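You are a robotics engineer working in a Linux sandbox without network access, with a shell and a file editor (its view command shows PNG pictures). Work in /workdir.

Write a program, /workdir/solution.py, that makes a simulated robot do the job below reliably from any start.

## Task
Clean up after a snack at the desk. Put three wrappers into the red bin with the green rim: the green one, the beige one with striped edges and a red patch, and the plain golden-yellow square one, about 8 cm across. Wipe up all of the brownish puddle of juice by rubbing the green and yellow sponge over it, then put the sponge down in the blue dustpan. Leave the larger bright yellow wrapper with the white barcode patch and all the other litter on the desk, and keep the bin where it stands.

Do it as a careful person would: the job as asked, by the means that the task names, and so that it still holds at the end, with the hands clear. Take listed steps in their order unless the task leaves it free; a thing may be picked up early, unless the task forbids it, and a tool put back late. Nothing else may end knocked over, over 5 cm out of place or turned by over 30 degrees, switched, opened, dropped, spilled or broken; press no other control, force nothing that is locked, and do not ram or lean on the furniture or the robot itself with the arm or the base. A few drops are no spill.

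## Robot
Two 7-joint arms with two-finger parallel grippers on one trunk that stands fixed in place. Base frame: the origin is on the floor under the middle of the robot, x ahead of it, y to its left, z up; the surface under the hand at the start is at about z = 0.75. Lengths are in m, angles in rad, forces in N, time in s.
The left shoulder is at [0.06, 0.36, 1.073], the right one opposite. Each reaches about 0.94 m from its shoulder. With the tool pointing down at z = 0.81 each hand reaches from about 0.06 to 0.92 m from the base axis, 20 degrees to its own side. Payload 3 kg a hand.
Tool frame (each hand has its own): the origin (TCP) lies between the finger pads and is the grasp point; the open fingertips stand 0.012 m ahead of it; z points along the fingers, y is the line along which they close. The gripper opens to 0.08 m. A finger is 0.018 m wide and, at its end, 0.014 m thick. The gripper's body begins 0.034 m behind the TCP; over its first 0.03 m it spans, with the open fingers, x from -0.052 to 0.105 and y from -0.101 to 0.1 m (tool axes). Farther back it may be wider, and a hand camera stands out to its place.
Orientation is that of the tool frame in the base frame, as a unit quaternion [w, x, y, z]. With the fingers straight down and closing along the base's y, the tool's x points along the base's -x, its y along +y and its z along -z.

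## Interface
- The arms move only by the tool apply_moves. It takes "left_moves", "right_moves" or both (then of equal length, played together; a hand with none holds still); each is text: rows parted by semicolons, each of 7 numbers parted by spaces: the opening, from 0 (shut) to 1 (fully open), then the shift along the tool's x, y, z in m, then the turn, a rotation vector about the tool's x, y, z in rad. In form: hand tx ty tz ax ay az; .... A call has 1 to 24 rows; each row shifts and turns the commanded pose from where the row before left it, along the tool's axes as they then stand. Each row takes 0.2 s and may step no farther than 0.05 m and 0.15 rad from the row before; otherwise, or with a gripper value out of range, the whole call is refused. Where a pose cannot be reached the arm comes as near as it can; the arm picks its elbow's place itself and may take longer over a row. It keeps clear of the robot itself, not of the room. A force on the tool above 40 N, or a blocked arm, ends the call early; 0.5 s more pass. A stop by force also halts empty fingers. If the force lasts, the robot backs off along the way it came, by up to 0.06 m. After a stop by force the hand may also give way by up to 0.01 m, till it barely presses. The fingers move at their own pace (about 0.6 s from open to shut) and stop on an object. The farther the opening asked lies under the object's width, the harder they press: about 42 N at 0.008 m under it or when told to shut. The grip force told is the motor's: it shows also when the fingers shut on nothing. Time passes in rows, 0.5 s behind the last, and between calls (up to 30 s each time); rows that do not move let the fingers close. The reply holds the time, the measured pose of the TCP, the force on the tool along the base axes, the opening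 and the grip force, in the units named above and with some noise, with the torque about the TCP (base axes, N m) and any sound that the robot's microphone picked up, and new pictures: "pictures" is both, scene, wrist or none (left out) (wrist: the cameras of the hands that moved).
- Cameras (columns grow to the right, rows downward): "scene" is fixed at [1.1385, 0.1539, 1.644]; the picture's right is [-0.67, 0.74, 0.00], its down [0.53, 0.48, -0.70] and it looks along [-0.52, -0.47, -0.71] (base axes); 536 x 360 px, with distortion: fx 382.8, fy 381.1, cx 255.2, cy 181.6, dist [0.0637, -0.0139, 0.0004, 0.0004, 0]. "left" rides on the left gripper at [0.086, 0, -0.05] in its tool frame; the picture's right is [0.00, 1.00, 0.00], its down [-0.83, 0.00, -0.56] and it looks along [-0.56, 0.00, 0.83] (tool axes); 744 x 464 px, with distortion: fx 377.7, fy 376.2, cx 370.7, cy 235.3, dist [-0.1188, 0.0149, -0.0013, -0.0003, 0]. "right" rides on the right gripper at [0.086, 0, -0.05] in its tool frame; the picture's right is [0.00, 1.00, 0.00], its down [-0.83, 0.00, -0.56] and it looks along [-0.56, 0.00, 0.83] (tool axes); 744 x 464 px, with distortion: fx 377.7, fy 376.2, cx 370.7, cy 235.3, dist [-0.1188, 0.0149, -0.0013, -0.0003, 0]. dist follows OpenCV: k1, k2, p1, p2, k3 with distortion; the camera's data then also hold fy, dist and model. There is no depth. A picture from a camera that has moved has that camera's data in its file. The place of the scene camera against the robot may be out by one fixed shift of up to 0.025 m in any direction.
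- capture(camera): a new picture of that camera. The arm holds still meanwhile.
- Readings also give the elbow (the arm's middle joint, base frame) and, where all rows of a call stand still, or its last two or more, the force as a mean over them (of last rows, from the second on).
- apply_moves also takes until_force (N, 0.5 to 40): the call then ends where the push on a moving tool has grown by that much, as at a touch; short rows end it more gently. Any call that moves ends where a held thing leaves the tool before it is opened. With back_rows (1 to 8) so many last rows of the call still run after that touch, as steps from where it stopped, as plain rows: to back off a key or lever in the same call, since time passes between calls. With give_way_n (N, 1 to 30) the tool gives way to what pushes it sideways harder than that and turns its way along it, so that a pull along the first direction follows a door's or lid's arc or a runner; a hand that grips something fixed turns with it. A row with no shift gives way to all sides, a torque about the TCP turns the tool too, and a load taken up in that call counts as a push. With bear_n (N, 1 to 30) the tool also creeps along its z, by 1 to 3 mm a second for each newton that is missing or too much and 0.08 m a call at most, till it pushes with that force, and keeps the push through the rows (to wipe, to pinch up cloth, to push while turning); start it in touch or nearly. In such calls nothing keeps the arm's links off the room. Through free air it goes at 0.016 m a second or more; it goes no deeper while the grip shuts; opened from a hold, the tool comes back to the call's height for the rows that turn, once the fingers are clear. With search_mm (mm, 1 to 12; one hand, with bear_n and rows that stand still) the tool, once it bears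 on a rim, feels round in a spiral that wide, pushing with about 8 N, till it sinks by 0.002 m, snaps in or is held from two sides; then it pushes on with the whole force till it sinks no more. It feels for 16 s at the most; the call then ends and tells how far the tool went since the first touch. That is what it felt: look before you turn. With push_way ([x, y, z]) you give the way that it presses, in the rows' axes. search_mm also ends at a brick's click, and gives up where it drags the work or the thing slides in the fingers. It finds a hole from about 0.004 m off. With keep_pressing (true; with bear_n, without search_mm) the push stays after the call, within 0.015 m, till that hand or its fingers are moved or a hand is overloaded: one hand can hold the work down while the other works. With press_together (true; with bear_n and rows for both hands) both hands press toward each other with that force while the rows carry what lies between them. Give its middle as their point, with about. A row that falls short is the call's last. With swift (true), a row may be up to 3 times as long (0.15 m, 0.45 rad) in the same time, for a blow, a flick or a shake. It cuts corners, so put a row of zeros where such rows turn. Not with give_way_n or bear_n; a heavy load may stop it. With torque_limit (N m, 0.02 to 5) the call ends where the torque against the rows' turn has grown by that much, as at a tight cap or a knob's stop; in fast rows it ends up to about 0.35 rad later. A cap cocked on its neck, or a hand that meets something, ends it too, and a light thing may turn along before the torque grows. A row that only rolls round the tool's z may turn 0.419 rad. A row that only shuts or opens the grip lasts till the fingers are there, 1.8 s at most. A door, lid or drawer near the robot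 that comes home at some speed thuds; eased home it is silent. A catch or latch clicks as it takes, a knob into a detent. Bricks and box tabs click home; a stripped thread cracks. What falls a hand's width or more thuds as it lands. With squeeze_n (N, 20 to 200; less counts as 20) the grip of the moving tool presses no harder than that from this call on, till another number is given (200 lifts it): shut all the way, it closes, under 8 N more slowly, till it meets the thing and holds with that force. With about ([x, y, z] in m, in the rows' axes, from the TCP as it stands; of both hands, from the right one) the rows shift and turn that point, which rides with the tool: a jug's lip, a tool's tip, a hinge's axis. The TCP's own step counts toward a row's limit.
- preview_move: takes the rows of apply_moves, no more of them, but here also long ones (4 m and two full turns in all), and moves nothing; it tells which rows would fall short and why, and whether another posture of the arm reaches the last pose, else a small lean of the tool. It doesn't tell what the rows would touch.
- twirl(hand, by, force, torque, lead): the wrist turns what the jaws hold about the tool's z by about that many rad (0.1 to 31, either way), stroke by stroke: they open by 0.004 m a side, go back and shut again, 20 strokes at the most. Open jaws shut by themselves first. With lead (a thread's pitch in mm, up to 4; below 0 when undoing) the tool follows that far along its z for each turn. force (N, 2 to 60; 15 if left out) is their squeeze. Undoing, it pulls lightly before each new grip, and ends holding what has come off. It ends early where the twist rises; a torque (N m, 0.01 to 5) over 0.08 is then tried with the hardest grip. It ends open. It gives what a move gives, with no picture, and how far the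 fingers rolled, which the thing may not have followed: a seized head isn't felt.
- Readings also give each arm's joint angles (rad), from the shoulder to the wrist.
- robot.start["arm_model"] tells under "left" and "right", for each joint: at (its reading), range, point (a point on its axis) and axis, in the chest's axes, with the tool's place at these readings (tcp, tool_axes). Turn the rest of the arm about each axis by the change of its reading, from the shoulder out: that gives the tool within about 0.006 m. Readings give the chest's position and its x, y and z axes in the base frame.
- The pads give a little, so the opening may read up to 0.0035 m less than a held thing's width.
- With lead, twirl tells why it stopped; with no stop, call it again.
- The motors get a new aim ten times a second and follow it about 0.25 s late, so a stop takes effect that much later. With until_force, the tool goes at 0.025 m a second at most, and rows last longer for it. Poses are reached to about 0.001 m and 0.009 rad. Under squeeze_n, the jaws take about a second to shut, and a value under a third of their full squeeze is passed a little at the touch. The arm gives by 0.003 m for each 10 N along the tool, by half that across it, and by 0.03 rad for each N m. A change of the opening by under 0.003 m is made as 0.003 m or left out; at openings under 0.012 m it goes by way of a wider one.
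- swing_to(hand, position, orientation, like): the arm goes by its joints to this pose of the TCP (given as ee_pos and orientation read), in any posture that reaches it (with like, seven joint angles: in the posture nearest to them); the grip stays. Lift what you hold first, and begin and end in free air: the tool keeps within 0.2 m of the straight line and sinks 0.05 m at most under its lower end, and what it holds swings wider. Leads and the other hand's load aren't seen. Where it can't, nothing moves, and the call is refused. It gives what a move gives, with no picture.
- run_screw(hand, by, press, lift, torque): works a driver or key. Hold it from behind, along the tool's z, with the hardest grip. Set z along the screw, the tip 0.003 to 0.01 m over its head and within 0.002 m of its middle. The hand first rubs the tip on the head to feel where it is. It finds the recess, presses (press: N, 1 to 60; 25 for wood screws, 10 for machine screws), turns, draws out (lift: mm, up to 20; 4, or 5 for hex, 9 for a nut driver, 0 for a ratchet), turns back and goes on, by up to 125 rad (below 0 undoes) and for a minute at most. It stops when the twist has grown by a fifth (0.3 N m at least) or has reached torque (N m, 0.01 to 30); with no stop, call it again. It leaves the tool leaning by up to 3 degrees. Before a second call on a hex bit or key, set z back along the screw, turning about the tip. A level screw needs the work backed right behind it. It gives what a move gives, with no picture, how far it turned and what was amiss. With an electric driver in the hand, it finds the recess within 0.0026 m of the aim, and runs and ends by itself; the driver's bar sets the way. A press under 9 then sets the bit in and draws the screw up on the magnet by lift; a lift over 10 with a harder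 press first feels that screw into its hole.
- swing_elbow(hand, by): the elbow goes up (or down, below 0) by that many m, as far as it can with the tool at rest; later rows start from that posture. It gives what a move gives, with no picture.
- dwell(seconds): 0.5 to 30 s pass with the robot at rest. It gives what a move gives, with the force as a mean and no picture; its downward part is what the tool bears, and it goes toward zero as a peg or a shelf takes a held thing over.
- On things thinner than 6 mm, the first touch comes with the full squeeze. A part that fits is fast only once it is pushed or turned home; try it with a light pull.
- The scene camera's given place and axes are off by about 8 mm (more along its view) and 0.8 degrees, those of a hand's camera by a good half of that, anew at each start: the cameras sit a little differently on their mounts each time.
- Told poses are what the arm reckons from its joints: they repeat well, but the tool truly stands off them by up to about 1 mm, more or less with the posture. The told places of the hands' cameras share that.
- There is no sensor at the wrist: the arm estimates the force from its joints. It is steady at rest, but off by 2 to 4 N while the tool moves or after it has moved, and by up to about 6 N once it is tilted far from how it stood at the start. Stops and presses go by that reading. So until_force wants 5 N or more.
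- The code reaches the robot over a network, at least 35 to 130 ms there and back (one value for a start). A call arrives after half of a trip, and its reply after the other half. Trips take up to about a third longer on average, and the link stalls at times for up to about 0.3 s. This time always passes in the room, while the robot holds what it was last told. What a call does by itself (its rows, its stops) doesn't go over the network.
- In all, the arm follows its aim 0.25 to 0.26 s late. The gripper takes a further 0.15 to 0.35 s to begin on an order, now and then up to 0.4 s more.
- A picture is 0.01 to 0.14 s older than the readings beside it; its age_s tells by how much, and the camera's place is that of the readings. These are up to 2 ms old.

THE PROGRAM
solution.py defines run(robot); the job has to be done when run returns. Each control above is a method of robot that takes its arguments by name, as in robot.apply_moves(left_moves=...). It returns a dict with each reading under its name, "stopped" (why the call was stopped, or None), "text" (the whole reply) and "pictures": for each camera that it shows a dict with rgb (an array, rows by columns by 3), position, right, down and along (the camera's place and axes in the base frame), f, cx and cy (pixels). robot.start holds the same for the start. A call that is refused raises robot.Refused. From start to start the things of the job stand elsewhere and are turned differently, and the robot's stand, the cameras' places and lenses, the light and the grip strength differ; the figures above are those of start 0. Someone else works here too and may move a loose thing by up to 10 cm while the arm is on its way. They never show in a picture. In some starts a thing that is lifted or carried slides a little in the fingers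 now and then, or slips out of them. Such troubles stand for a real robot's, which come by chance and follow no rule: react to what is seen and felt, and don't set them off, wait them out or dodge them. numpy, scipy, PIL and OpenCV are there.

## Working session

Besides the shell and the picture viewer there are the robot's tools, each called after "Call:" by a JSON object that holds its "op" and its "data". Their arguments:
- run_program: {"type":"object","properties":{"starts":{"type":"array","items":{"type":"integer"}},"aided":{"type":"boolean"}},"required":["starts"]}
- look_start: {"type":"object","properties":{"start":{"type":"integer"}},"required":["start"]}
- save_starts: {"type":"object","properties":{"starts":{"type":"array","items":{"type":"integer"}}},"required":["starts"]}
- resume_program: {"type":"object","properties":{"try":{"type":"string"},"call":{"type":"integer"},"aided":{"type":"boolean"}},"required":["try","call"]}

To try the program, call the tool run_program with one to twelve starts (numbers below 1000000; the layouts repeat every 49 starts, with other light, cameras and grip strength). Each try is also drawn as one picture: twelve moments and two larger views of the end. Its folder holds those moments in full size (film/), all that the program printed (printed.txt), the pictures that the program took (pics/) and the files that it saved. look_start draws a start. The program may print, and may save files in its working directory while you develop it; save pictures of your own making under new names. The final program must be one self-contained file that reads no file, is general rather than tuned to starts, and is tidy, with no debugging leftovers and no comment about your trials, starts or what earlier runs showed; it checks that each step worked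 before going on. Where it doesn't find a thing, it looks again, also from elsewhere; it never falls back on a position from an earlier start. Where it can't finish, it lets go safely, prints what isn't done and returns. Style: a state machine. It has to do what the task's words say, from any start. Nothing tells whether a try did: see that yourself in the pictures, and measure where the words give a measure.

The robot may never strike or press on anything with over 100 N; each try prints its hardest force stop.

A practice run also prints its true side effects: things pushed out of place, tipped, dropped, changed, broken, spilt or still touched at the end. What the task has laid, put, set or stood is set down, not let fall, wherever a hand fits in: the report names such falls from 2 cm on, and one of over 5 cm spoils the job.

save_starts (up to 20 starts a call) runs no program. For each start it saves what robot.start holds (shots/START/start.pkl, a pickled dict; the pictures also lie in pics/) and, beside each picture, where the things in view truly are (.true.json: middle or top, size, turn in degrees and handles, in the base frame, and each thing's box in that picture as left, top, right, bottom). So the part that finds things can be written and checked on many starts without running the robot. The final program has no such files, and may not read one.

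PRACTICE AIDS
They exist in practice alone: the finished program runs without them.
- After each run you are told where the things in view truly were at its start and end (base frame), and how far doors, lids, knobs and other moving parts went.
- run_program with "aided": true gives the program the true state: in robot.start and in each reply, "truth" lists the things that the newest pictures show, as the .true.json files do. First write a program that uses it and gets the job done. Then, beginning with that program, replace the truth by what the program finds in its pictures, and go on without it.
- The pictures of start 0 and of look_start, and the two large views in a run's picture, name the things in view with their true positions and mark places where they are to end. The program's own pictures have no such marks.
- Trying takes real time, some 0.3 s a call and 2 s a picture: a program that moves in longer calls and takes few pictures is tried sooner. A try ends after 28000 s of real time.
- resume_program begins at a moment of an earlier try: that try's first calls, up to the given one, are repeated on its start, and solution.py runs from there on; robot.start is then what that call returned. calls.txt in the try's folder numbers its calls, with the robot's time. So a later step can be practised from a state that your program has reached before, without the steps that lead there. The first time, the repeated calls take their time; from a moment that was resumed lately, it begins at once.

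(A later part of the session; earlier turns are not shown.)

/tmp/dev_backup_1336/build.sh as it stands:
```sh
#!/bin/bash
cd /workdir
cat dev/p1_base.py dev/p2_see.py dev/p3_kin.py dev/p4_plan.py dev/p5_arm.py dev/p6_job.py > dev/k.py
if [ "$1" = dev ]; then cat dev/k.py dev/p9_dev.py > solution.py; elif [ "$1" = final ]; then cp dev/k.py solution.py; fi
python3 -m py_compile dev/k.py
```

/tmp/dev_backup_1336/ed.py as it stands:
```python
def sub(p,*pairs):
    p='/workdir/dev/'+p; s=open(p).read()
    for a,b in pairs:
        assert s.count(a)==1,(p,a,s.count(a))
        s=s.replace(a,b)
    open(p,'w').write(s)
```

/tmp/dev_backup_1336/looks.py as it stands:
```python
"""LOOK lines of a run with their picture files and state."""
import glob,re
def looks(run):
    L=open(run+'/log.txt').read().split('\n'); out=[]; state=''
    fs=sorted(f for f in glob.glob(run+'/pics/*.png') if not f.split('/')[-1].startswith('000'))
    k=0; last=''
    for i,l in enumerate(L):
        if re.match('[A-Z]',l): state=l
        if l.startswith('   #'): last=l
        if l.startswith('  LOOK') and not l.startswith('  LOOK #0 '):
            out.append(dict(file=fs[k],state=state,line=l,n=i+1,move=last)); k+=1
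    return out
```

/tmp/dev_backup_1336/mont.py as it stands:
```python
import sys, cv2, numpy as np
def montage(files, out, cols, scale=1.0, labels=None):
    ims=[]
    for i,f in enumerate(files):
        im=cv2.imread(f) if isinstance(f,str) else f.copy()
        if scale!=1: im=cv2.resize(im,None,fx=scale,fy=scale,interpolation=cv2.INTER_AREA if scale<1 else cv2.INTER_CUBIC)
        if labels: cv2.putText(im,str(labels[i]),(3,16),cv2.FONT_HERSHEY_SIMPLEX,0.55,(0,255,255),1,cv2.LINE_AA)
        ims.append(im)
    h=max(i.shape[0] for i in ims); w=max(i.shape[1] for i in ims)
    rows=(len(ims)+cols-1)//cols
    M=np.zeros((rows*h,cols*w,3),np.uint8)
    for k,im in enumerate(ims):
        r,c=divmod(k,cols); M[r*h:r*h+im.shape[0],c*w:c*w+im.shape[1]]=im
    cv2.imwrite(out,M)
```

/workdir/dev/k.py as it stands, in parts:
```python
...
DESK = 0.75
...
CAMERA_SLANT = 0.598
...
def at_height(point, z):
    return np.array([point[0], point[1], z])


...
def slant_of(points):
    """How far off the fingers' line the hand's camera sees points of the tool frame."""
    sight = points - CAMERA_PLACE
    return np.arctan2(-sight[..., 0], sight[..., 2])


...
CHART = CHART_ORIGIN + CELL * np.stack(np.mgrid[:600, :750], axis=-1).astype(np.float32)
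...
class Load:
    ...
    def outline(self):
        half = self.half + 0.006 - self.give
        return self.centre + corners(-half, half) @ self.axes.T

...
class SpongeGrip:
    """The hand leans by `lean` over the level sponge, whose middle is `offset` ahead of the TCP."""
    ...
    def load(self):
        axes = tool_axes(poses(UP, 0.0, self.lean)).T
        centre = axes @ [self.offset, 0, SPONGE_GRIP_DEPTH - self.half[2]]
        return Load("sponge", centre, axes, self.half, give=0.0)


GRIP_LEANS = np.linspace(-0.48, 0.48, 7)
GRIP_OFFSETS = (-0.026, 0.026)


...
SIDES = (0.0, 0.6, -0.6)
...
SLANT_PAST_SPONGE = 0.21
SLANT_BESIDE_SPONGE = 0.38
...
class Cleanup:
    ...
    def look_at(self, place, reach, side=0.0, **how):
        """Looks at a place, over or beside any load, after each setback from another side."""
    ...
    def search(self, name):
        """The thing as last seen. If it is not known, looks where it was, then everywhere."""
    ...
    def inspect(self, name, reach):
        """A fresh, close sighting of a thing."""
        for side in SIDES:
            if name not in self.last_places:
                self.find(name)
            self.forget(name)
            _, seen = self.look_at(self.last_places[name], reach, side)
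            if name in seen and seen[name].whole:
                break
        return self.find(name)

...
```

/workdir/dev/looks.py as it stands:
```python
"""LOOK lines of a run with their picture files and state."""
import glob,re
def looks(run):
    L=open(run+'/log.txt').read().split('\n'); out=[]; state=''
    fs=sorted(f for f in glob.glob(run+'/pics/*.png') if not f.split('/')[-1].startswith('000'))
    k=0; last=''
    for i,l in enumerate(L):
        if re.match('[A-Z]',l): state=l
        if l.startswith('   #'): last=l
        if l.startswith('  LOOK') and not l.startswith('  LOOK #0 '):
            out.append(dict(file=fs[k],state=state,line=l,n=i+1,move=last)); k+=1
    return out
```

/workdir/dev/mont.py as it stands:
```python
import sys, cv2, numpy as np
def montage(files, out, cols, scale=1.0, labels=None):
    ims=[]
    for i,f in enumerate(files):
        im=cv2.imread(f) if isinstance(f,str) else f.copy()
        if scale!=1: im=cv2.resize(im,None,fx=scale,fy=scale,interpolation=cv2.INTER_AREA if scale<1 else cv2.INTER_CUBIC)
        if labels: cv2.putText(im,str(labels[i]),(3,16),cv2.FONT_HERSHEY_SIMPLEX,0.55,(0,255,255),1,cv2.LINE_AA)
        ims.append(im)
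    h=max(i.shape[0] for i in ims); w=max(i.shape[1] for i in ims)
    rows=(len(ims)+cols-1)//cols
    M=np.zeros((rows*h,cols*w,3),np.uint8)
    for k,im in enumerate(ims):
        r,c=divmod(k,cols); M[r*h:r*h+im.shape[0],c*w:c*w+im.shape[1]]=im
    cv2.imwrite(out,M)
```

Call:
{"op": "run_program", "data": {"starts": [9809,9806,9801,9820,9836,9803]}}

```text
start 9809: the program ran to its end; ended at 199 s after 87 calls; force stops 0; side effects: none; picture: runs/049_start9809/film.png
truly, at the start (base frame, m): toffee wrapper middle [0.348, -0.041, 0.757], turned 160.0 degrees; red bin middle [0.78, -0.25, 0.849], turned -90.0 degrees; pea snack wrapper middle [0.461, 0.022, 0.755], turned 69.0 degrees; cake wrapper middle [0.82, -0.023, 0.754], turned 101.0 degrees; sponge middle [0.61, -0.203, 0.766]; desk dustpan middle [0.858, -0.535, 0.778], turned 75.0 degrees; green bin ring middle [0.78, -0.25, 0.938], turned -90.0 degrees; wafer wrapper middle [0.52, -0.393, 0.756], turned -39.0 degrees
truly, at the end (base frame, m): red bin middle [0.78, -0.25, 0.849], turned -90.0 degrees; pea snack wrapper middle [0.742, -0.239, 0.759]; cake wrapper middle [0.783, -0.24, 0.763]; sponge middle [0.843, -0.59, 0.769], turned 44.0 degrees; desk dustpan middle [0.858, -0.535, 0.778], turned 75.0 degrees
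t=199 calls=87 cpu=28

start 9806: the program ran to its end; ended at 350 s after 140 calls; force stops 0; side effects: none; picture: runs/049_start9806/film.png
truly, at the start (base frame, m): toffee wrapper middle [0.632, 0.319, 0.757], turned -129.0 degrees; red bin middle [0.93, 0.05, 0.849], turned -90.0 degrees; pea snack wrapper middle [0.757, 0.3, 0.755], turned 36.0 degrees; cake wrapper middle [0.916, 0.251, 0.754], turned -158.0 degrees; sponge middle [0.724, 0.124, 0.766]; desk dustpan middle [0.956, -0.268, 0.778], turned -89.0 degrees; wafer wrapper middle [0.67, -0.093, 0.756], turned -39.0 degrees
truly, at the end (base frame, m): toffee wrapper middle [0.934, 0.056, 0.775]; red bin middle [0.93, 0.05, 0.849], turned -90.0 degrees; pea snack wrapper middle [0.952, 0.041, 0.76]; cake wrapper middle [0.93, 0.046, 0.764]; sponge middle [0.931, -0.218, 0.769], turned -177.0 degrees; desk dustpan middle [0.956, -0.268, 0.778], turned -89.0 degrees
CHECK_PUDDLE: the puddle's place cannot be seen
CHECK_PUDDLE: the puddle's place cannot be seen
t=350 calls=140 cpu=42

start 9801: the program ran to its end; ended at 589 s after 245 calls; force stops 0; side effects: none; picture: runs/049_start9801/film.png
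truly, at the start (base frame, m): toffee wrapper middle [0.271, -0.08, 0.757], turned 16.0 degrees; red bin middle [0.68, -0.25, 0.849], turned -90.0 degrees; pea snack wrapper middle [0.482, -0.065, 0.755], turned 86.0 degrees; cake wrapper middle [0.659, 0.016, 0.754], turned 88.0 degrees; sponge middle [0.509, -0.197, 0.766]; desk dustpan middle [0.84, -0.544, 0.778], turned -113.0 degrees
truly, at the end (base frame, m): red bin middle [0.68, -0.25, 0.849], turned -90.0 degrees; pea snack wrapper middle [0.647, -0.259, 0.758]; cake wrapper middle [0.672, -0.257, 0.764]; sponge middle [0.837, -0.499, 0.769], turned 7.0 degrees; desk dustpan middle [0.84, -0.544, 0.778], turned -114.0 degrees; green bin ring middle [0.68, -0.25, 0.938], turned -90.0 degrees
TAKE_SPONGE: the sponge does not stay in sight
CHECK_PUDDLE: the puddle's place cannot be seen
CHECK_PUDDLE: the puddle's place cannot be seen
CHECK_PUDDLE: the puddle's place cannot be seen
CHECK_PUDDLE: the puddle's place cannot be seen
CHECK_PUDDLE: the puddle's place cannot be seen
STOW_SPONGE: the dustpan cannot be seen past the sponge
Not done: the puddle is not wiped up.
t=589 calls=245 cpu=84

start 9820: the program ran to its end; ended at 536 s after 218 calls; force stops 0; side effects: none; picture: runs/049_start9820/film.png
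truly, at the start (base frame, m): toffee wrapper middle [0.296, -0.034, 0.757], turned -114.0 degrees; red bin middle [0.747, -0.279, 0.849], turned 175.0 degrees; pea snack wrapper middle [0.502, -0.017, 0.755], turned 13.0 degrees; cake wrapper middle [0.832, -0.044, 0.754], turned -121.0 degrees; sponge middle [0.525, -0.227, 0.766]; desk dustpan middle [0.879, -0.613, 0.778], turned -149.0 degrees; green bin ring middle [0.747, -0.279, 0.938], turned 175.0 degrees; wafer wrapper middle [0.47, -0.443, 0.756], turned -39.0 degrees
truly, at the end (base frame, m): red bin middle [0.747, -0.279, 0.849], turned 175.0 degrees; pea snack wrapper middle [0.731, -0.263, 0.758]; cake wrapper middle [0.739, -0.285, 0.763]; sponge middle [0.896, -0.559, 0.769], turned 15.0 degrees; desk dustpan middle [0.879, -0.612, 0.778], turned -149.0 degrees
CHECK_PUDDLE: the puddle's place cannot be seen
CHECK_PUDDLE: the puddle's place cannot be seen
CHECK_PUDDLE: the puddle's place cannot be seen
CHECK_PUDDLE: the puddle's place cannot be seen
CHECK_PUDDLE: the puddle's place cannot be seen
CHECK_PUDDLE: the puddle's place cannot be seen
STOW_SPONGE: no pose is both clear and in reach
Not done: the puddle is not wiped up.
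t=536 calls=218 cpu=61

start 9836: the program ran to its end; ended at 193 s after 85 calls; force stops 0; side effects: none; picture: runs/049_start9836/film.png
truly, at the start (base frame, m): toffee wrapper middle [0.44, -0.067, 0.757], turned -23.0 degrees; red bin middle [0.71, -0.245, 0.849], turned -16.0 degrees; pea snack wrapper middle [0.57, 0.028, 0.755], turned -143.0 degrees; cake wrapper middle [0.754, -0.008, 0.754], turned 70.0 degrees; sponge middle [0.53, -0.19, 0.766]; desk dustpan middle [0.748, -0.577, 0.778], turned 76.0 degrees; green bin ring middle [0.71, -0.245, 0.938], turned -16.0 degrees
truly, at the end (base frame, m): toffee wrapper middle [0.72, -0.239, 0.771]; red bin middle [0.71, -0.245, 0.849], turned -16.0 degrees; pea snack wrapper middle [0.72, -0.26, 0.758]; cake wrapper middle [0.71, -0.244, 0.761]; sponge middle [0.734, -0.626, 0.769], turned 89.0 degrees; desk dustpan middle [0.748, -0.577, 0.778], turned 76.0 degrees
t=193 calls=85 cpu=27

start 9803: the program ran to its end; ended at 451 s after 185 calls; force stops 0; side effects: none; picture: runs/049_start9803/film.png
truly, at the start (base frame, m): toffee wrapper middle [0.366, -0.093, 0.757], turned 50.0 degrees; red bin middle [0.736, -0.268, 0.849], turned 90.0 degrees; pea snack wrapper middle [0.532, -0.044, 0.755], turned -79.0 degrees; cake wrapper middle [0.738, -0.004, 0.754], turned 72.0 degrees; sponge middle [0.561, -0.172, 0.766]; desk dustpan middle [0.87, -0.561, 0.778], turned -77.0 degrees; green bin ring middle [0.736, -0.268, 0.938], turned 90.0 degrees; wafer wrapper middle [0.52, -0.393, 0.756], turned -39.0 degrees
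truly, at the end (base frame, m): toffee wrapper middle [0.723, -0.272, 0.778]; red bin middle [0.736, -0.268, 0.849], turned 90.0 degrees; pea snack wrapper middle [0.754, -0.262, 0.758]; cake wrapper middle [0.733, -0.261, 0.762]; sponge middle [0.849, -0.512, 0.769], turned 111.0 degrees; desk dustpan middle [0.87, -0.561, 0.778], turned -77.0 degrees
CHECK_PUDDLE: the puddle's place cannot be seen
CHECK_PUDDLE: the puddle's place cannot be seen
CHECK_PUDDLE: the puddle's place cannot be seen
CHECK_PUDDLE: the puddle's place cannot be seen
CHECK_PUDDLE: the puddle's place cannot be seen
CHECK_PUDDLE: the puddle's place cannot be seen
Not done: the puddle is not wiped up.
t=451 calls=185 cpu=52
```

```bash
cd /workdir; python3 - <<'P'
import sys; sys.path.insert(0,'dev')
from looks import looks
from mont import montage
import cv2
ims=[];lab=[]
for s in (9809,9803,9820):
    L=[l for l in looks('runs/049_start%d'%s) if l['state'].startswith('CHECK_PUDDLE')][:3]
    for l in L:
        ims.append(cv2.imread(l['file'])); lab.append('%d %s'%(s,l['n']))
    while len(ims)%3: ims.append(ims[-1]*0); lab.append('')
montage(ims,'view/a.png',3,0.6,lab)
P
grep -A14 -m1 "^CHECK_PUDDLE" runs/049_start9803/log.txt | cut -c1-200; grep "plan_sponge_grip" runs/049_*/log.txt | cut -c1-200; grep -n "def juice_left" -A40 dev/p2_see.py; grep -n "class View" -A75 dev/p2_see.py
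```

```text
CHECK_PUDDLE puddle t165
  plan_look r cost 0.4 [0.517 -0.280 0.920 0.396 -0.020 -0.442] {'ahead': -0.188, 'aside': -0.4, 'further': 1.036} 0.3s
   #74 t168.1 r n10 [0.517 -0.280 0.919 0.396 -0.018 -0.442] F [-1 -3 -5] w0.0342 g7 clr 49/99/99 q [0.2 0.1 0.1 2.4 -0.6 0.9 0.3]  
  LOOK #75 right eye [0.44 -0.29 0.98] | rail1.001, dustpan[0.831 -0.492] part
  DEBUG (0, 650, 1055)
  plan_look r cost 0.3 [0.449 -0.143 0.906 0.758 -0.513 0.047] {'ahead': -0.34, 'aside': 0.387, 'further': 1.015} 0.3s
   #76 t171.3 r n9 [0.449 -0.143 0.906 0.756 -0.508 0.046] F [-2 -2 -3] w0.0342 g8 clr 51/99/99 q [0.2 0.2 0.2 2.2 0.2 1.2 -0.5]  
  LOOK #77 right eye [0.42 -0.20 0.98] | rail1.001
  DEBUG (0, 925, 1055)
  plan_look r cost 0.4 [0.492 -0.322 0.908 -0.203 -0.362 -0.325] {'ahead': -0.289, 'aside': -0.391, 'further': 1.005} 0.3s
   #78 t174.8 r n11 [0.492 -0.322 0.907 -0.198 -0.367 -0.325] F [-4 -2 -7] w0.0342 g8 clr 50/99/99 q [0.2 0.1 0.0 2.3 -0.3 1.1 0.6]  
  LOOK #79 right eye [0.43 -0.28 0.97] | rail1.001
  DEBUG (0, 526, 1055)
!! TROUBLE check_puddle Trouble("the puddle's place cannot be seen")
RECOVER puddle t175
runs/049_start9801/log.txt:  plan_sponge_grip r cost 5.4 [0.512 -0.216 0.776 -1.117 0.133 -0.469] {'lean': 0.48, 'offset': -0.019, 'roll': -0.086} 0.3s
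runs/049_start9801/log.txt:  plan_sponge_grip l cost 4.5 [0.512 -0.216 0.776 -1.071 0.234 -0.373] {'lean': 0.44, 'offset': -0.019, 'roll': 0.027} 0.3s
runs/049_start9801/log.txt:  plan_sponge_grip r cost 5.5 [0.513 -0.217 0.776 -1.081 0.141 -0.469] {'lean': 0.48, 'offset': -0.021, 'roll': -0.096} 0.4s
runs/049_start9801/log.txt:  plan_sponge_grip l cost 5.0 [0.514 -0.221 0.776 -1.056 0.257 -0.400] {'lean': 0.475, 'offset': -0.024, 'roll': 0.027} 0.4s
runs/049_start9801/log.txt:  plan_sponge_grip r cost 5.5 [0.513 -0.217 0.776 -1.090 0.126 -0.457] {'lean': 0.463, 'offset': -0.021, 'roll': -0.1} 0.4s
runs/049_start9801/log.txt:  plan_sponge_grip l cost 4.5 [0.513 -0.216 0.776 -1.075 0.228 -0.370] {'lean': 0.434, 'offset': -0.019, 'roll': 0.025} 0.4s
runs/049_start9801/log.txt:  plan_sponge_grip r cost 5.3 [0.513 -0.216 0.776 -1.112 0.123 -0.457] {'lean': 0.464, 'offset': -0.019, 'roll': -0.092} 0.4s
runs/049_start9801/log.txt:  plan_sponge_grip l cost 4.4 [0.513 -0.216 0.776 -1.065 0.234 -0.362] {'lean': 0.43, 'offset': -0.019, 'roll': 0.029} 0.4s
runs/049_start9801/log.txt:  plan_sponge_grip r cost 1.6 [0.501 -0.177 0.776 1.933 0.044 -0.149] {'lean': -0.156, 'offset': -0.024, 'roll': 0.011} 0.4s
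runs/049_start9801/log.txt:  plan_sponge_grip r cost 1.4 [0.502 -0.175 0.776 1.950 0.073 -0.134] {'lean': -0.152, 'offset': -0.024, 'roll': -0.018} 0.4s
runs/049_start9801/log.txt:  plan_sponge_grip r cost 0.0 [0.422 -0.107 0.776 0.458 0.142 0.075] {'lean': 0.16, 'offset': -0.022, 'roll': 0.005} 0.3s
runs/049_start9801/log.txt:  plan_sponge_grip r cost 0.0 [0.421 -0.106 0.776 0.472 0.137 0.088] {'lean': 0.162, 'offset': -0.021, 'roll': 0.016} 0.3s
runs/049_start9801/log.txt:  plan_sponge_grip r cost 0.1 [0.457 -0.196 0.776 0.275 0.152 0.049] {'lean': 0.16, 'offset': -0.021, 'roll': 0.006} 0.3s
runs/049_start9801/log.txt:  plan_sponge_grip r cost 0.0 [0.458 -0.196 0.776 0.298 0.152 0.059] {'lean': 0.162, 'offset': -0.02, 'roll': 0.012} 0.3s
runs/049_start9803/log.txt:  plan_sponge_grip r cost 0.6 [0.560 -0.149 0.776 1.616 0.027 -0.144] {'lean': -0.145, 'offset': -0.023, 'roll': -0.02} 0.4s
runs/049_start9803/log.txt:  plan_sponge_grip r cost 0.5 [0.559 -0.152 0.776 1.635 0.027 -0.138] {'lean': -0.139, 'offset': -0.021, 'roll': -0.018} 0.3s
runs/049_start9803/log.txt:  plan_sponge_grip r cost 0.2 [0.405 -0.312 0.776 0.050 0.002 -0.001] {'lean': 0.002, 'offset': -0.02, 'roll': -0.001} 0.3s
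runs/049_start9803/log.txt:  plan_sponge_grip r cost 0.2 [0.406 -0.313 0.776 0.045 0.002 0.007] {'lean': 0.002, 'offset': -0.022, 'roll': 0.007} 0.3s
runs/049_start9806/log.txt:  plan_sponge_grip r cost 3.9 [0.719 0.143 0.776 1.892 0.266 -0.081] {'lean': -0.161, 'offset': -0.021, 'roll': -0.227} 0.4s
runs/049_start9806/log.txt:  plan_sponge_grip r cost 3.7 [0.720 0.141 0.776 1.940 0.268 -0.081] {'lean': -0.172, 'offset': -0.02, 'roll': -0.221} 0.4s
runs/049_start9806/log.txt:  plan_sponge_grip r cost 0.0 [0.521 0.028 0.776 0.647 -0.258 -0.191] {'lean': -0.321, 'offset': -0.021, 'roll': 0.003} 0.3s
runs/049_start9806/log.txt:  plan_sponge_grip r cost 0.0 [0.521 0.028 0.776 0.624 -0.259 -0.185] {'lean': -0.319, 'offset': -0.022, 'roll': 0.001} 0.2s
runs/049_start9809/log.txt:  plan_sponge_grip r cost 3.8 [0.614 -0.181 0.776 1.557 0.106 -0.481] {'lean': -0.48, 'offset': -0.024, 'roll': -0.113} 0.4s
runs/049_start9809/log.txt:  plan_sponge_grip r cost 3.6 [0.614 -0.180 0.776 1.530 0.091 -0.484] {'lean': -0.48, 'offset': -0.025, 'roll': -0.11} 0.4s
runs/049_start9820/log.txt:  plan_sponge_grip r cost 0.1 [0.544 -0.220 0.776 0.294 0.312 0.071] {'lean': 0.32, 'offset': -0.022, 'roll': -0.022} 0.4s
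runs/049_start9820/log.txt:  plan_sponge_grip r cost 0.1 [0.543 -0.221 0.776 0.310 0.310 0.084] {'lean': 0.32, 'offset': -0.02, 'roll': -0.015} 0.4s
runs/049_start9820/log.txt:  plan_sponge_grip r cost 0.0 [0.460 -0.119 0.776 0.537 0.145 0.069] {'lean': 0.16, 'offset': -0.019, 'roll': -0.015} 0.3s
runs/049_start9820/log.txt:  plan_sponge_grip r cost 0.0 [0.463 -0.118 0.776 0.546 0.134 0.090] {'lean': 0.161, 'offset': -0.022, 'roll': 0.007} 0.3s
runs/049_start9820/log.txt:  plan_sponge_grip r cost 0.1 [0.543 -0.230 0.776 0.250 0.160 0.045] {'lean': 0.166, 'offset': -0.021, 'roll': 0.004} 0.3s
runs/049_start9820/log.txt:  plan_sponge_grip r cost 0.0 [0.543 -0.232 0.776 0.259 0.166 0.040] {'lean': 0.171, 'offset': -0.021, 'roll': -0.004} 0.3s
runs/049_start9836/log.txt:  plan_sponge_grip r cost 1.5 [0.528 -0.169 0.776 1.675 0.051 -0.368] {'lean': -0.371, 'offset': -0.023, 'roll': -0.013} 0.4s
runs/049_start9836/log.txt:  plan_sponge_grip r cost 1.4 [0.531 -0.166 0.776 1.633 0.037 -0.390] {'lean': -0.391, 'offset': -0.025, 'roll': -0.013} 0.4s
413:def juice_left(view, labels, stain):
414-    """Where a stain's place is still browner than the desk around it, and what was not in view."""
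415-    visible = shrunk(labels != UNSEEN, 0.004)
416-    around = grown(stain.mask, 0.035) & ~grown(stain.mask, 0.012) & (labels == BARE)
417-    if not around.any():
418-        return np.zeros_like(visible), stain.mask
419-    brownness = cv2.blur(view.chart(np.log(view.rgb[..., 0] / view.rgb[..., 2])), (3, 3))
420-    film = (brownness > np.median(brownness[around]) + 0.04) & visible & grown(stain.mask, 0.012)
421-    return grown(shrunk(film, 0.004), 0.004), stain.mask & ~visible
422-
423-
424-class Scene:
425-    """What is known of the desk, kept up to date from every picture."""
426-
427-    def __init__(self):
428-        self.things = {}
429-        self.bare = np.zeros(CHART.shape[:2], bool)
430-        self.desk_colour, self.rails = {}, []
431-        self.camera_fits = {side: [(0.3, np.zeros(3))] for side in ("left", "right")}
432-
433-    def take_in(self, side, picture, opening, load=None):
434-        """Reads a picture; returns the view and the things that it shows."""
435-        if opening > FULL_OPENING - 0.001:
436-            self.camera_fits[side].append(find_camera_shift(picture))
437-        _, shift = max(self.camera_fits[side], key=lambda fit: fit[0])
438-        view = View(picture, shift, opening, load)
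439-        view.label(self._desk_colour(side, view))
440-        seen = {}
441-        self._note(seen, "bin", find_bin(view))
442-        self._note(seen, "tumbler", find_tumbler(view))
443-        if load is None:
444-            self._note_rail(find_rail(view))
445-        labels = self.desk_chart(view)
446-        self._note(seen, "dustpan", find_pan(view, labels, self.things.get("dustpan")))
447-        if load is None:
448-            self._take_in_small_things(view, labels, seen)
449-        return view, seen
450-
451-    def _take_in_small_things(self, view, labels, seen):
452-        """Only with an empty hand: a load could be taken for something on the desk."""
453-        self.bare |= shrunk(labels == BARE, 0.01)
93:class View:
94-    """One picture of a hand camera, its pixels labelled by colour."""
95-
96-    def __init__(self, picture, shift, opening, load):
97-        self.picture = picture
98-        self.axes = np.array([picture[k] for k in ("right", "down", "along")], np.float32)
99-        self.eye = np.array(picture["position"], float) + shift @ self.axes
100-        self.rgb = cv2.GaussianBlur(picture["rgb"].astype(np.float32), (0, 0), 0.8) + 1
101-        self.free = self._free_of_hand(shift, opening, load)
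102-        grey = self.rgb.mean(axis=2)
103-        spread = cv2.blur(grey ** 2, (9, 9)) - cv2.blur(grey, (9, 9)) ** 2
104-        self.smooth = spread < (0.05 * grey) ** 2 + 4
105-        self.hsv = self.labels = None
106-        self._lookup = {}
107-
108-    def _free_of_hand(self, shift, opening, load):
109-        """The pixels that neither the fingers nor what they hold can cover."""
110-        inner = opening / 2 - 0.004
111-        shapes = [np.vstack([
112-            corners([-0.012, side * inner, -0.012], [0.012, side * (inner + 0.022), 0.015]),
113-            corners([-0.012, side * inner, -0.034], [0.012, side * (inner + 0.038), -0.015])])
114-            for side in (-1, 1)]
115-        if load is not None:
116-            shapes.append(load.outline())
117-        free = np.ones(self.rgb.shape[:2], np.uint8)
118-        for shape in shapes:
119-            outline = hand_pixels(self.picture, shape, shift)
120-            cv2.fillConvexPoly(free, cv2.convexHull(outline.astype(np.int32)), 0)
121-        return free > 0
122-
123-    def chart(self, image, z=DESK):
124-        """A pixel image redrawn on the plane at height z, 0 where the picture does not reach."""
125-        if z not in self._lookup:
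126-            local = ((CHART - self.eye[:2].astype(np.float32)) @ self.axes[:, :2].T
127-                     + np.float32(z - self.eye[2]) * self.axes[:, 2])
128-            pixels = pixels_of(self.picture, local).astype(np.float32)
129-            pixels[local[..., 2] < 0.02] = -10
130-            self._lookup[z] = pixels
131-        if image.dtype == bool:
132-            return self.chart(image.astype(np.uint8), z) > 0
133-        return cv2.remap(image, self._lookup[z], None, cv2.INTER_NEAREST)
134-
135-    def label(self, desk_colour):
136-        self.hsv = cv2.cvtColor(self.rgb / np.float32(desk_colour), cv2.COLOR_RGB2HSV)
137-        hue, saturation, value = cv2.split(self.hsv)
138-        self.labels = np.full(hue.shape, PLAIN, np.uint8)
139-        self.labels[value > 1.25] = PALE
140-        self.labels[self.smooth & (saturation < 0.14) & (value > 0.68) & (value < 1.6)] = BARE
141-        for colour, hues, saturations, values in COLOURS:
142-            self.labels[((hue - hues[0]) % 360 < hues[1] - hues[0])
143-                        & (saturation > saturations[0]) & (saturation <= saturations[1])
144-                        & (value > values[0]) & (value < values[1])] = colour
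145-        self.labels[~self.free] = UNSEEN
146-
147-    def behind(self, centre, radius, bottom, top):
148-        """The part of the desk's chart that an upright cylinder covers or hides."""
149-        rays = CHART - self.eye[:2].astype(np.float32)
150-        to_centre = (centre[:2] - self.eye[:2]).astype(np.float32)
151-        first, last = ((self.eye[2] - z) / (self.eye[2] - DESK) for z in (top, bottom))
152-        share = np.clip(rays @ to_centre / ((rays * rays).sum(axis=2) + 1e-9), max(first, 0), last)
153-        return (np.linalg.norm(rays * share[..., None] - to_centre, axis=2) < radius) & (last > 0)
154-
155-
156-class Fit:
157-    """Matches a model, a list of convex parts with their colours, against a chart."""
158-
159-    def __init__(self, view, labels, z, seed, span):
160-        corner = np.maximum(((seed[:2] - span - CHART_ORIGIN) / CELL).astype(int), 0)
161-        size = int(2 * span / CELL)
162-        self.window = np.s_[corner[0]:corner[0] + size, corner[1]:corner[1] + size]
163-        self.origin = CHART_ORIGIN + corner * CELL
164-        self.labels, self.eye, self.z = labels[self.window], view.eye, z
165-        self.seen = self.labels != UNSEEN
166-
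167-    def draw(self, parts, pose):
168-        canvas = np.zeros(self.labels.shape, np.uint8)
```

View /workdir/view/a.png

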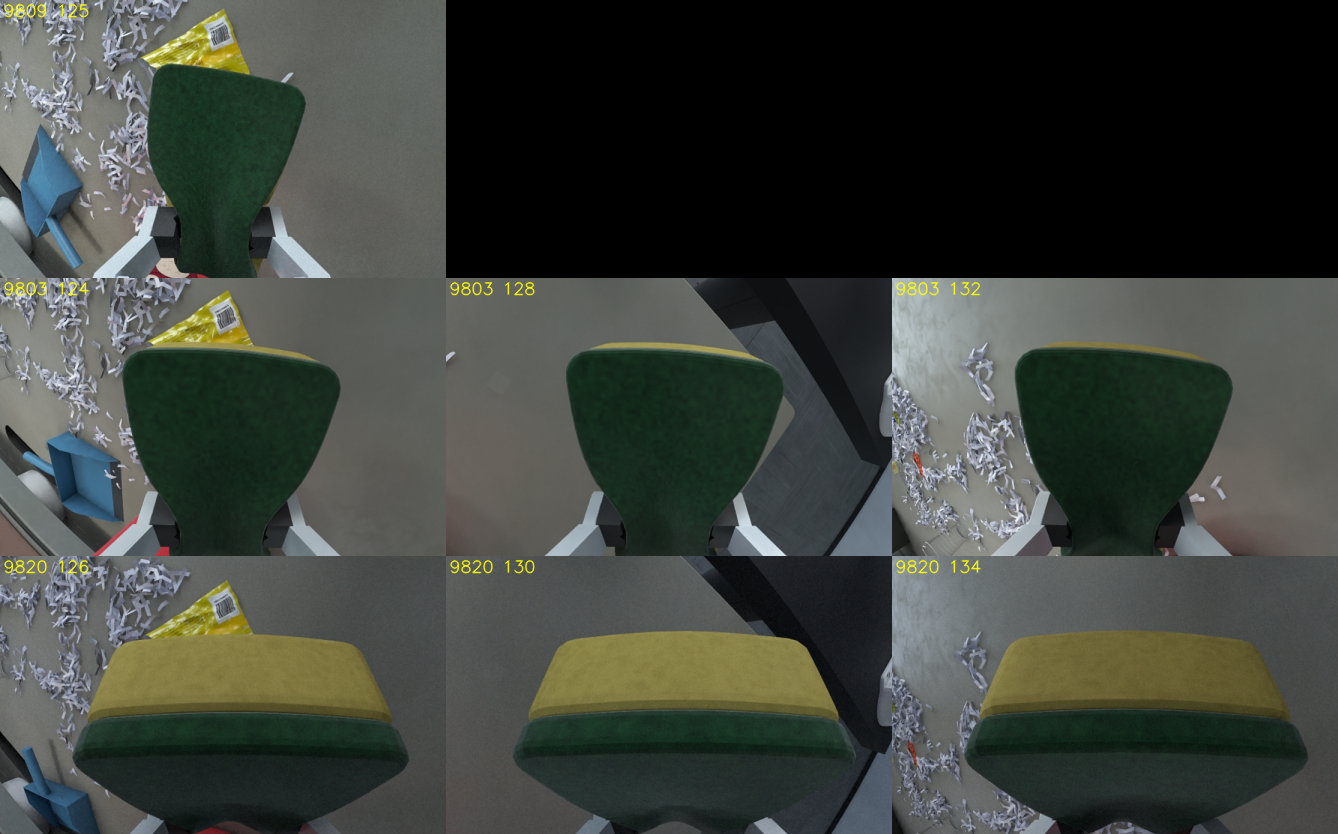

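```bash
cd /workdir; grep -n "class Load" -A32 dev/p3_kin.py dev/p2_see.py | cut -d- -f3- | head -50; python3 - <<'P'
import sys; sys.path.insert(0,'dev')
import k, numpy as np, json,glob,re
print('lean ', np.round(k.GRIP_LEANS,2))
for off in (-0.026,-0.02,-0.014,-0.008,0,0.01):
    print(off,[round(float(k.slant_of(k.SpongeGrip(k.SPONGE_HALF,l,off).load().outline()).min()),2) for l in k.GRIP_LEANS])
# top edge
for f in glob.glob('runs/049_*/pics/000_right.json'):
    j=json.load(open(f)); import cv2
    K=np.array([[j['f'],0,j['cx']],[0,j['fy'],j['cy']],[0,0,1]])
    p=cv2.undistortPoints(np.array([[[j['cx'],0.]]]),K,np.array(j['dist']))[0,0]
    print(round(0.598+np.arctan(p[1]),3),end=' ')
offs=[]
for f in glob.glob('runs/0[34]*/log.txt'):
    if '049_' in f: continue
    L=[l for l in open(f) if 'plan_sponge_grip' in l]
    if L: offs.append((float(re.search(r"'offset': (-?[\d.]+)",L[-1])[1]),int(f.split('start')[1].split('/')[0])%49))
print(len(offs),sorted(offs)[:25])
P
diff dev/final_040.py dev/k.py
```

```text
dev/p3_kin.py:98:class Load:
    """What a hand holds, as a box in the tool frame that may be dented by `give`."""
    name: str
    centre: np.ndarray
    axes: np.ndarray
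    half: np.ndarray
    give: float

    def outline(self):
        half = self.half + 0.006 - self.give
        return self.centre + corners(-half, half) @ self.axes.T

    def clearance(self, pose, points):
        rotation = tool_axes(pose)
        return box_clearance(pose[:, :3] + rotation @ self.centre, rotation @ self.axes,
                             [[-self.half, self.half]], points)


def near(points, places, margin):
    inside = (points > places.min(axis=0) - margin) & (points < places.max(axis=0) + margin)
    return points[inside.all(axis=1)].astype(np.float32)


def box_clearance(position, rotation, boxes, points):
    """For each frame, the least distance from its boxes to the points, negative inside a box."""
    least = np.full(len(position), 1.0)
    boxes = np.asarray(boxes, np.float32)
    for at in range(0, len(position), 40):
        part = slice(at, at + 40)
        outline = np.einsum("nij,kj->nki", rotation[part], corners(boxes[:, 0].min(axis=0),
                                                                   boxes[:, 1].max(axis=0)))
        close = near(points, (position[part, None] + outline).reshape(-1, 3), 0.06)
        offsets = (close - position[part, None].astype(np.float32)).transpose(0, 2, 1)
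lean  [-0.48 -0.32 -0.16  0.    0.16  0.32  0.48]
-0.026 [0.15, 0.13, 0.14, 0.1, 0.06, 0.03, 0.05]
-0.02 [0.22, 0.22, 0.21, 0.17, 0.14, 0.13, 0.16]
-0.014 [0.3, 0.32, 0.27, 0.24, 0.22, 0.22, 0.26]
-0.008 [0.39, 0.38, 0.34, 0.31, 0.29, 0.3, 0.34]
0 [0.49, 0.45, 0.42, 0.39, 0.38, 0.39, 0.43]
0.01 [0.58, 0.54, 0.51, 0.49, 0.48, 0.49, 0.52]
0.018 0.018 0.018 0.018 0.018 0.018 73 [(-0.016, 6), (-0.016, 9), (-0.013, 9), (-0.009, 9), (-0.009, 25), (-0.008, 36), (-0.007, 9), (-0.004, 8), (-0.004, 36), (-0.004, 36), (-0.003, 8), (-0.003, 9), (-0.002, 6), (-0.001, 3), (-0.001, 8), (-0.001, 30), (-0.001, 47), (-0.001, 47), (-0.001, 48), (-0.0, 0), (-0.0, 6), (-0.0, 7), (-0.0, 11), (0.0, 23), (-0.0, 24)]
105a106,111
> def slant_of(points):
>     """How far off the fingers' line the hand's camera sees points of the tool frame."""
>     sight = points - CAMERA_PLACE
>     return np.arctan2(-sight[..., 0], sight[..., 2])
> 
> 
1032,1033c1038,1042
< def plan_look(arm, scene, target, reach, slant=CAMERA_SLANT, tilt=0.0, swerve=0.0):
<     """A pose that shows the target `slant` off the fingers' line, `tilt` off the vertical."""
---
> def plan_look(arm, scene, target, reach, slant=CAMERA_SLANT, beside=0.0, tilt=0.0, swerve=0.0):
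>     """A pose that shows the target from `tilt` off the vertical.
> 
>     The line of sight runs `slant` off the fingers' line and `beside` off the picture's middle.
>     """
1035a1045
>     sight = reach * np.array([-np.sin(slant), np.tan(beside), np.cos(slant)])
1038,1040c1048,1049
<         pose = poses(target, yaw, ahead, aside)
<         sight = np.array([-np.sin(slant), 0, np.cos(slant)])
<         pose = carrying(pose, CAMERA_PLACE + sight * (reach * further)[:, None], target)
---
>         pose = carrying(poses(target, yaw, ahead, aside), CAMERA_PLACE + sight * further[:, None],
>                         target)
1042c1051
<         off = np.arccos(np.clip((eye[:, 2] - target[2]) / (reach * further), -1, 1))
---
>         off = np.arctan2(level_distance(eye, target), eye[:, 2] - target[2])
1058,1059c1067
<             sight = (watched - hover[:, :3]) @ tool_axes(pose) - CAMERA_PLACE
<             above_middle = CAMERA_SLANT - np.arctan2(-sight[:, 0], sight[:, 2])
---
>             above_middle = CAMERA_SLANT - slant_of((watched - hover[:, :3]) @ tool_axes(pose))
1371a1380
> SLANT_BESIDE_SPONGE = 0.38
1485c1494
<         """Looks at a place, after each setback from another side."""
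---
>         """Looks at a place, over or beside any load, after each setback from another side."""
1487,1490c1496,1504
<         if load is not None:
<             how["slant"] = SLANT_PAST_SPONGE if load.name == "sponge" else SLANT_PAST_WRAPPER
<         elif level_distance(place, self.arm.kinematics.shoulder) > 0.95:
<             self.use(self.nearer_arm(place))
---
>         if load is None:
>             if level_distance(place, self.arm.kinematics.shoulder) > 0.95:
>                 self.use(self.nearer_arm(place))
>         elif load.name in WRAPPERS:
>             how["slant"] = SLANT_PAST_WRAPPER
>         elif slant_of(load.outline()).min() > SLANT_PAST_SPONGE + 0.1:
>             how["slant"] = SLANT_PAST_SPONGE
>         else:
>             how.update(slant=SLANT_BESIDE_SPONGE, beside=-0.6 if side > 0 else 0.6)
```

```bash
cd /workdir/dev; python3 - <<'P'
from ed import sub
sub('p4_plan.py',
('''def plan_look(arm, scene, target, reach, slant=CAMERA_SLANT, beside=0.0, tilt=0.0, swerve=0.0):
    """A pose that shows the target from `tilt` off the vertical.

    The line of sight runs `slant` off the fingers' line and `beside` off the picture's middle.
    """
''','''def plan_look(arm, scene, target, reach, slant=CAMERA_SLANT, tilt=0.0, swerve=0.0):
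    """A pose that shows the target `slant` off the fingers' line, `tilt` off the vertical."""
'''),
('np.array([-np.sin(slant), np.tan(beside), np.cos(slant)])','np.array([-np.sin(slant), 0, np.cos(slant)])'),
('''GRIP_OFFSETS = (-0.026, 0.026)
''','''# A sponge that sits any nearer to the camera leaves too little of the picture free.
GRIP_OFFSETS = (-0.012, 0.026)
'''))
sub('p6_job.py',
('SLANT_BESIDE_SPONGE = 0.38\n',''),
('Looks at a place, over or beside any load, after','Looks at a place, over any load, after'),
('''        elif slant_of(load.outline()).min() > SLANT_PAST_SPONGE + 0.1:
            how["slant"] = SLANT_PAST_SPONGE
        else:
            how.update(slant=SLANT_BESIDE_SPONGE, beside=-0.6 if side > 0 else 0.6)
''','''        else:
            how["slant"] = min(SLANT_PAST_SPONGE, 0.55 * slant_of(load.outline()).min())
'''),
('''        for side in SIDES:
            view, _ = self.look_at(at_height(CHART[unseen].mean(axis=0), DESK), 0.19, side)
''','''        for side, reach in zip(SIDES, (0.19, 0.28, 0.36)):
            view, _ = self.look_at(at_height(CHART[unseen].mean(axis=0), DESK), reach, side)
'''))
P
cd ..; dev/build.sh dev; echo "GRIP_OFFSETS = (-0.012, -0.0115)" >> solution.py; diff dev/final_040.py dev/k.py
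```

```text
105a106,111
> def slant_of(points):
>     """How far off the fingers' line the hand's camera sees points of the tool frame."""
>     sight = points - CAMERA_PLACE
>     return np.arctan2(-sight[..., 0], sight[..., 2])
> 
> 
1035a1042
>     sight = reach * np.array([-np.sin(slant), 0, np.cos(slant)])
1038,1040c1045,1046
<         pose = poses(target, yaw, ahead, aside)
<         sight = np.array([-np.sin(slant), 0, np.cos(slant)])
<         pose = carrying(pose, CAMERA_PLACE + sight * (reach * further)[:, None], target)
---
>         pose = carrying(poses(target, yaw, ahead, aside), CAMERA_PLACE + sight * further[:, None],
>                         target)
1042c1048
<         off = np.arccos(np.clip((eye[:, 2] - target[2]) / (reach * further), -1, 1))
---
>         off = np.arctan2(level_distance(eye, target), eye[:, 2] - target[2])
1058,1059c1064
<             sight = (watched - hover[:, :3]) @ tool_axes(pose) - CAMERA_PLACE
<             above_middle = CAMERA_SLANT - np.arctan2(-sight[:, 0], sight[:, 2])
---
>             above_middle = CAMERA_SLANT - slant_of((watched - hover[:, :3]) @ tool_axes(pose))
1123c1128,1129
< GRIP_OFFSETS = (-0.026, 0.026)
---
> # A sponge that sits any nearer to the camera leaves too little of the picture free.
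> GRIP_OFFSETS = (-0.012, 0.026)
1485c1491
<         """Looks at a place, after each setback from another side."""
---
>         """Looks at a place, over any load, after each setback from another side."""
1487,1490c1493,1499
<         if load is not None:
<             how["slant"] = SLANT_PAST_SPONGE if load.name == "sponge" else SLANT_PAST_WRAPPER
<         elif level_distance(place, self.arm.kinematics.shoulder) > 0.95:
<             self.use(self.nearer_arm(place))
---
>         if load is None:
>             if level_distance(place, self.arm.kinematics.shoulder) > 0.95:
>                 self.use(self.nearer_arm(place))
>         elif load.name in WRAPPERS:
>             how["slant"] = SLANT_PAST_WRAPPER
>         else:
>             how["slant"] = min(SLANT_PAST_SPONGE, 0.55 * slant_of(load.outline()).min())
1711,1712c1720,1721
<         for side in SIDES:
<             view, _ = self.look_at(at_height(CHART[unseen].mean(axis=0), DESK), 0.19, side)
---
>         for side, reach in zip(SIDES, (0.19, 0.28, 0.36)):
>             view, _ = self.look_at(at_height(CHART[unseen].mean(axis=0), DESK), reach, side)
```

Call:
{"op": "run_program", "data": {"starts": [9858,9855,9850,9869,9885,9852]}}

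```text
start 9858: the program ran to its end; ended at 200 s after 89 calls; force stops 0; side effects: none; picture: runs/050_start9858/film.png
truly, at the start (base frame, m): toffee wrapper middle [0.348, -0.041, 0.757], turned 160.0 degrees; red bin middle [0.78, -0.25, 0.849], turned -90.0 degrees; pea snack wrapper middle [0.461, 0.022, 0.755], turned 69.0 degrees; cake wrapper middle [0.82, -0.023, 0.754], turned 101.0 degrees; sponge middle [0.61, -0.203, 0.766]; desk dustpan middle [0.858, -0.535, 0.778], turned 75.0 degrees; green bin ring middle [0.78, -0.25, 0.938], turned -90.0 degrees; wafer wrapper middle [0.52, -0.393, 0.756], turned -39.0 degrees
truly, at the end (base frame, m): toffee wrapper middle [0.774, -0.253, 0.777]; red bin middle [0.78, -0.25, 0.849], turned -90.0 degrees; pea snack wrapper middle [0.757, -0.28, 0.759]; cake wrapper middle [0.791, -0.239, 0.763]; sponge middle [0.841, -0.587, 0.769], turned 40.0 degrees; desk dustpan middle [0.858, -0.535, 0.778], turned 75.0 degrees
t=200 calls=89 cpu=29

start 9855: the program ran to its end; ended at 212 s after 87 calls; force stops 0; side effects: none; picture: runs/050_start9855/film.png
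truly, at the start (base frame, m): toffee wrapper middle [0.632, 0.319, 0.757], turned -129.0 degrees; red bin middle [0.93, 0.05, 0.849], turned -90.0 degrees; pea snack wrapper middle [0.757, 0.3, 0.755], turned 36.0 degrees; cake wrapper middle [0.916, 0.251, 0.754], turned -158.0 degrees; sponge middle [0.724, 0.124, 0.766]; desk dustpan middle [0.956, -0.268, 0.778], turned -89.0 degrees
truly, at the end (base frame, m): toffee wrapper middle [0.962, 0.069, 0.774]; red bin middle [0.93, 0.05, 0.849], turned -90.0 degrees; cake wrapper middle [0.935, 0.047, 0.763]; sponge middle [0.929, -0.216, 0.769], turned -1.0 degrees; desk dustpan middle [0.956, -0.268, 0.778], turned -89.0 degrees
t=212 calls=87 cpu=27

start 9850: the program ran to its end; ended at 207 s after 94 calls; force stops 0; side effects: none; picture: runs/050_start9850/film.png
truly, at the start (base frame, m): toffee wrapper middle [0.271, -0.08, 0.757], turned 16.0 degrees; red bin middle [0.68, -0.25, 0.849], turned -90.0 degrees; pea snack wrapper middle [0.482, -0.065, 0.755], turned 86.0 degrees; cake wrapper middle [0.659, 0.016, 0.754], turned 88.0 degrees; sponge middle [0.509, -0.197, 0.766]; desk dustpan middle [0.84, -0.544, 0.778], turned -114.0 degrees; green bin ring middle [0.68, -0.25, 0.938], turned -90.0 degrees
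truly, at the end (base frame, m): red bin middle [0.681, -0.251, 0.849], turned -90.0 degrees; pea snack wrapper middle [0.666, -0.257, 0.759]; cake wrapper middle [0.681, -0.253, 0.764]; sponge middle [0.837, -0.484, 0.769], turned -31.0 degrees; desk dustpan middle [0.84, -0.544, 0.778], turned -114.0 degrees; green bin ring middle [0.681, -0.251, 0.938], turned -90.0 degrees
t=207 calls=94 cpu=31

start 9869: the program ran to its end; ended at 207 s after 87 calls; force stops 0; side effects: none; picture: runs/050_start9869/film.png
truly, at the start (base frame, m): toffee wrapper middle [0.296, -0.034, 0.757], turned -114.0 degrees; red bin middle [0.747, -0.279, 0.849], turned 175.0 degrees; pea snack wrapper middle [0.502, -0.017, 0.755], turned 13.0 degrees; cake wrapper middle [0.832, -0.044, 0.754], turned -121.0 degrees; sponge middle [0.525, -0.227, 0.766]; desk dustpan middle [0.879, -0.613, 0.778], turned -149.0 degrees; wafer wrapper middle [0.47, -0.443, 0.756], turned -39.0 degrees; green bin ring middle [0.747, -0.279, 0.938], turned 175.0 degrees
truly, at the end (base frame, m): red bin middle [0.747, -0.279, 0.849], turned 175.0 degrees; pea snack wrapper middle [0.718, -0.265, 0.758]; cake wrapper middle [0.738, -0.283, 0.762]; sponge middle [0.904, -0.576, 0.769], turned 30.0 degrees; desk dustpan middle [0.879, -0.613, 0.778], turned -149.0 degrees
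t=207 calls=87 cpu=28

start 9885: the program ran to its end; ended at 196 s after 88 calls; force stops 0; side effects: none; picture: runs/050_start9885/film.png
truly, at the start (base frame, m): toffee wrapper middle [0.44, -0.067, 0.757], turned -23.0 degrees; red bin middle [0.71, -0.245, 0.849], turned -16.0 degrees; pea snack wrapper middle [0.57, 0.028, 0.755], turned -143.0 degrees; cake wrapper middle [0.754, -0.008, 0.754], turned 70.0 degrees; sponge middle [0.53, -0.19, 0.766]; desk dustpan middle [0.748, -0.577, 0.778], turned 76.0 degrees; green bin ring middle [0.71, -0.245, 0.938], turned -16.0 degrees; wafer wrapper middle [0.47, -0.393, 0.756], turned -39.0 degrees
truly, at the end (base frame, m): toffee wrapper middle [0.721, -0.23, 0.787]; red bin middle [0.71, -0.245, 0.849], turned -16.0 degrees; pea snack wrapper middle [0.741, -0.255, 0.759]; cake wrapper middle [0.727, -0.245, 0.766]; sponge middle [0.735, -0.626, 0.769]; desk dustpan middle [0.748, -0.577, 0.778], turned 76.0 degrees
t=196 calls=88 cpu=26

start 9852: the program ran to its end; ended at 195 s after 89 calls; force stops 0; side effects: none; picture: runs/050_start9852/film.png
truly, at the start (base frame, m): toffee wrapper middle [0.366, -0.093, 0.757], turned 50.0 degrees; red bin middle [0.736, -0.268, 0.849], turned 90.0 degrees; pea snack wrapper middle [0.532, -0.044, 0.755], turned -80.0 degrees; cake wrapper middle [0.738, -0.004, 0.754], turned 72.0 degrees; sponge middle [0.561, -0.172, 0.766]; desk dustpan middle [0.87, -0.561, 0.778], turned -77.0 degrees; green bin ring middle [0.736, -0.268, 0.938], turned 90.0 degrees; wafer wrapper middle [0.52, -0.393, 0.756], turned -39.0 degrees
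truly, at the end (base frame, m): red bin middle [0.736, -0.268, 0.849], turned 90.0 degrees; pea snack wrapper middle [0.744, -0.282, 0.758]; cake wrapper middle [0.743, -0.264, 0.765]; sponge middle [0.849, -0.516, 0.769], turned -117.0 degrees; desk dustpan middle [0.87, -0.561, 0.778], turned -77.0 degrees
t=195 calls=89 cpu=29
```

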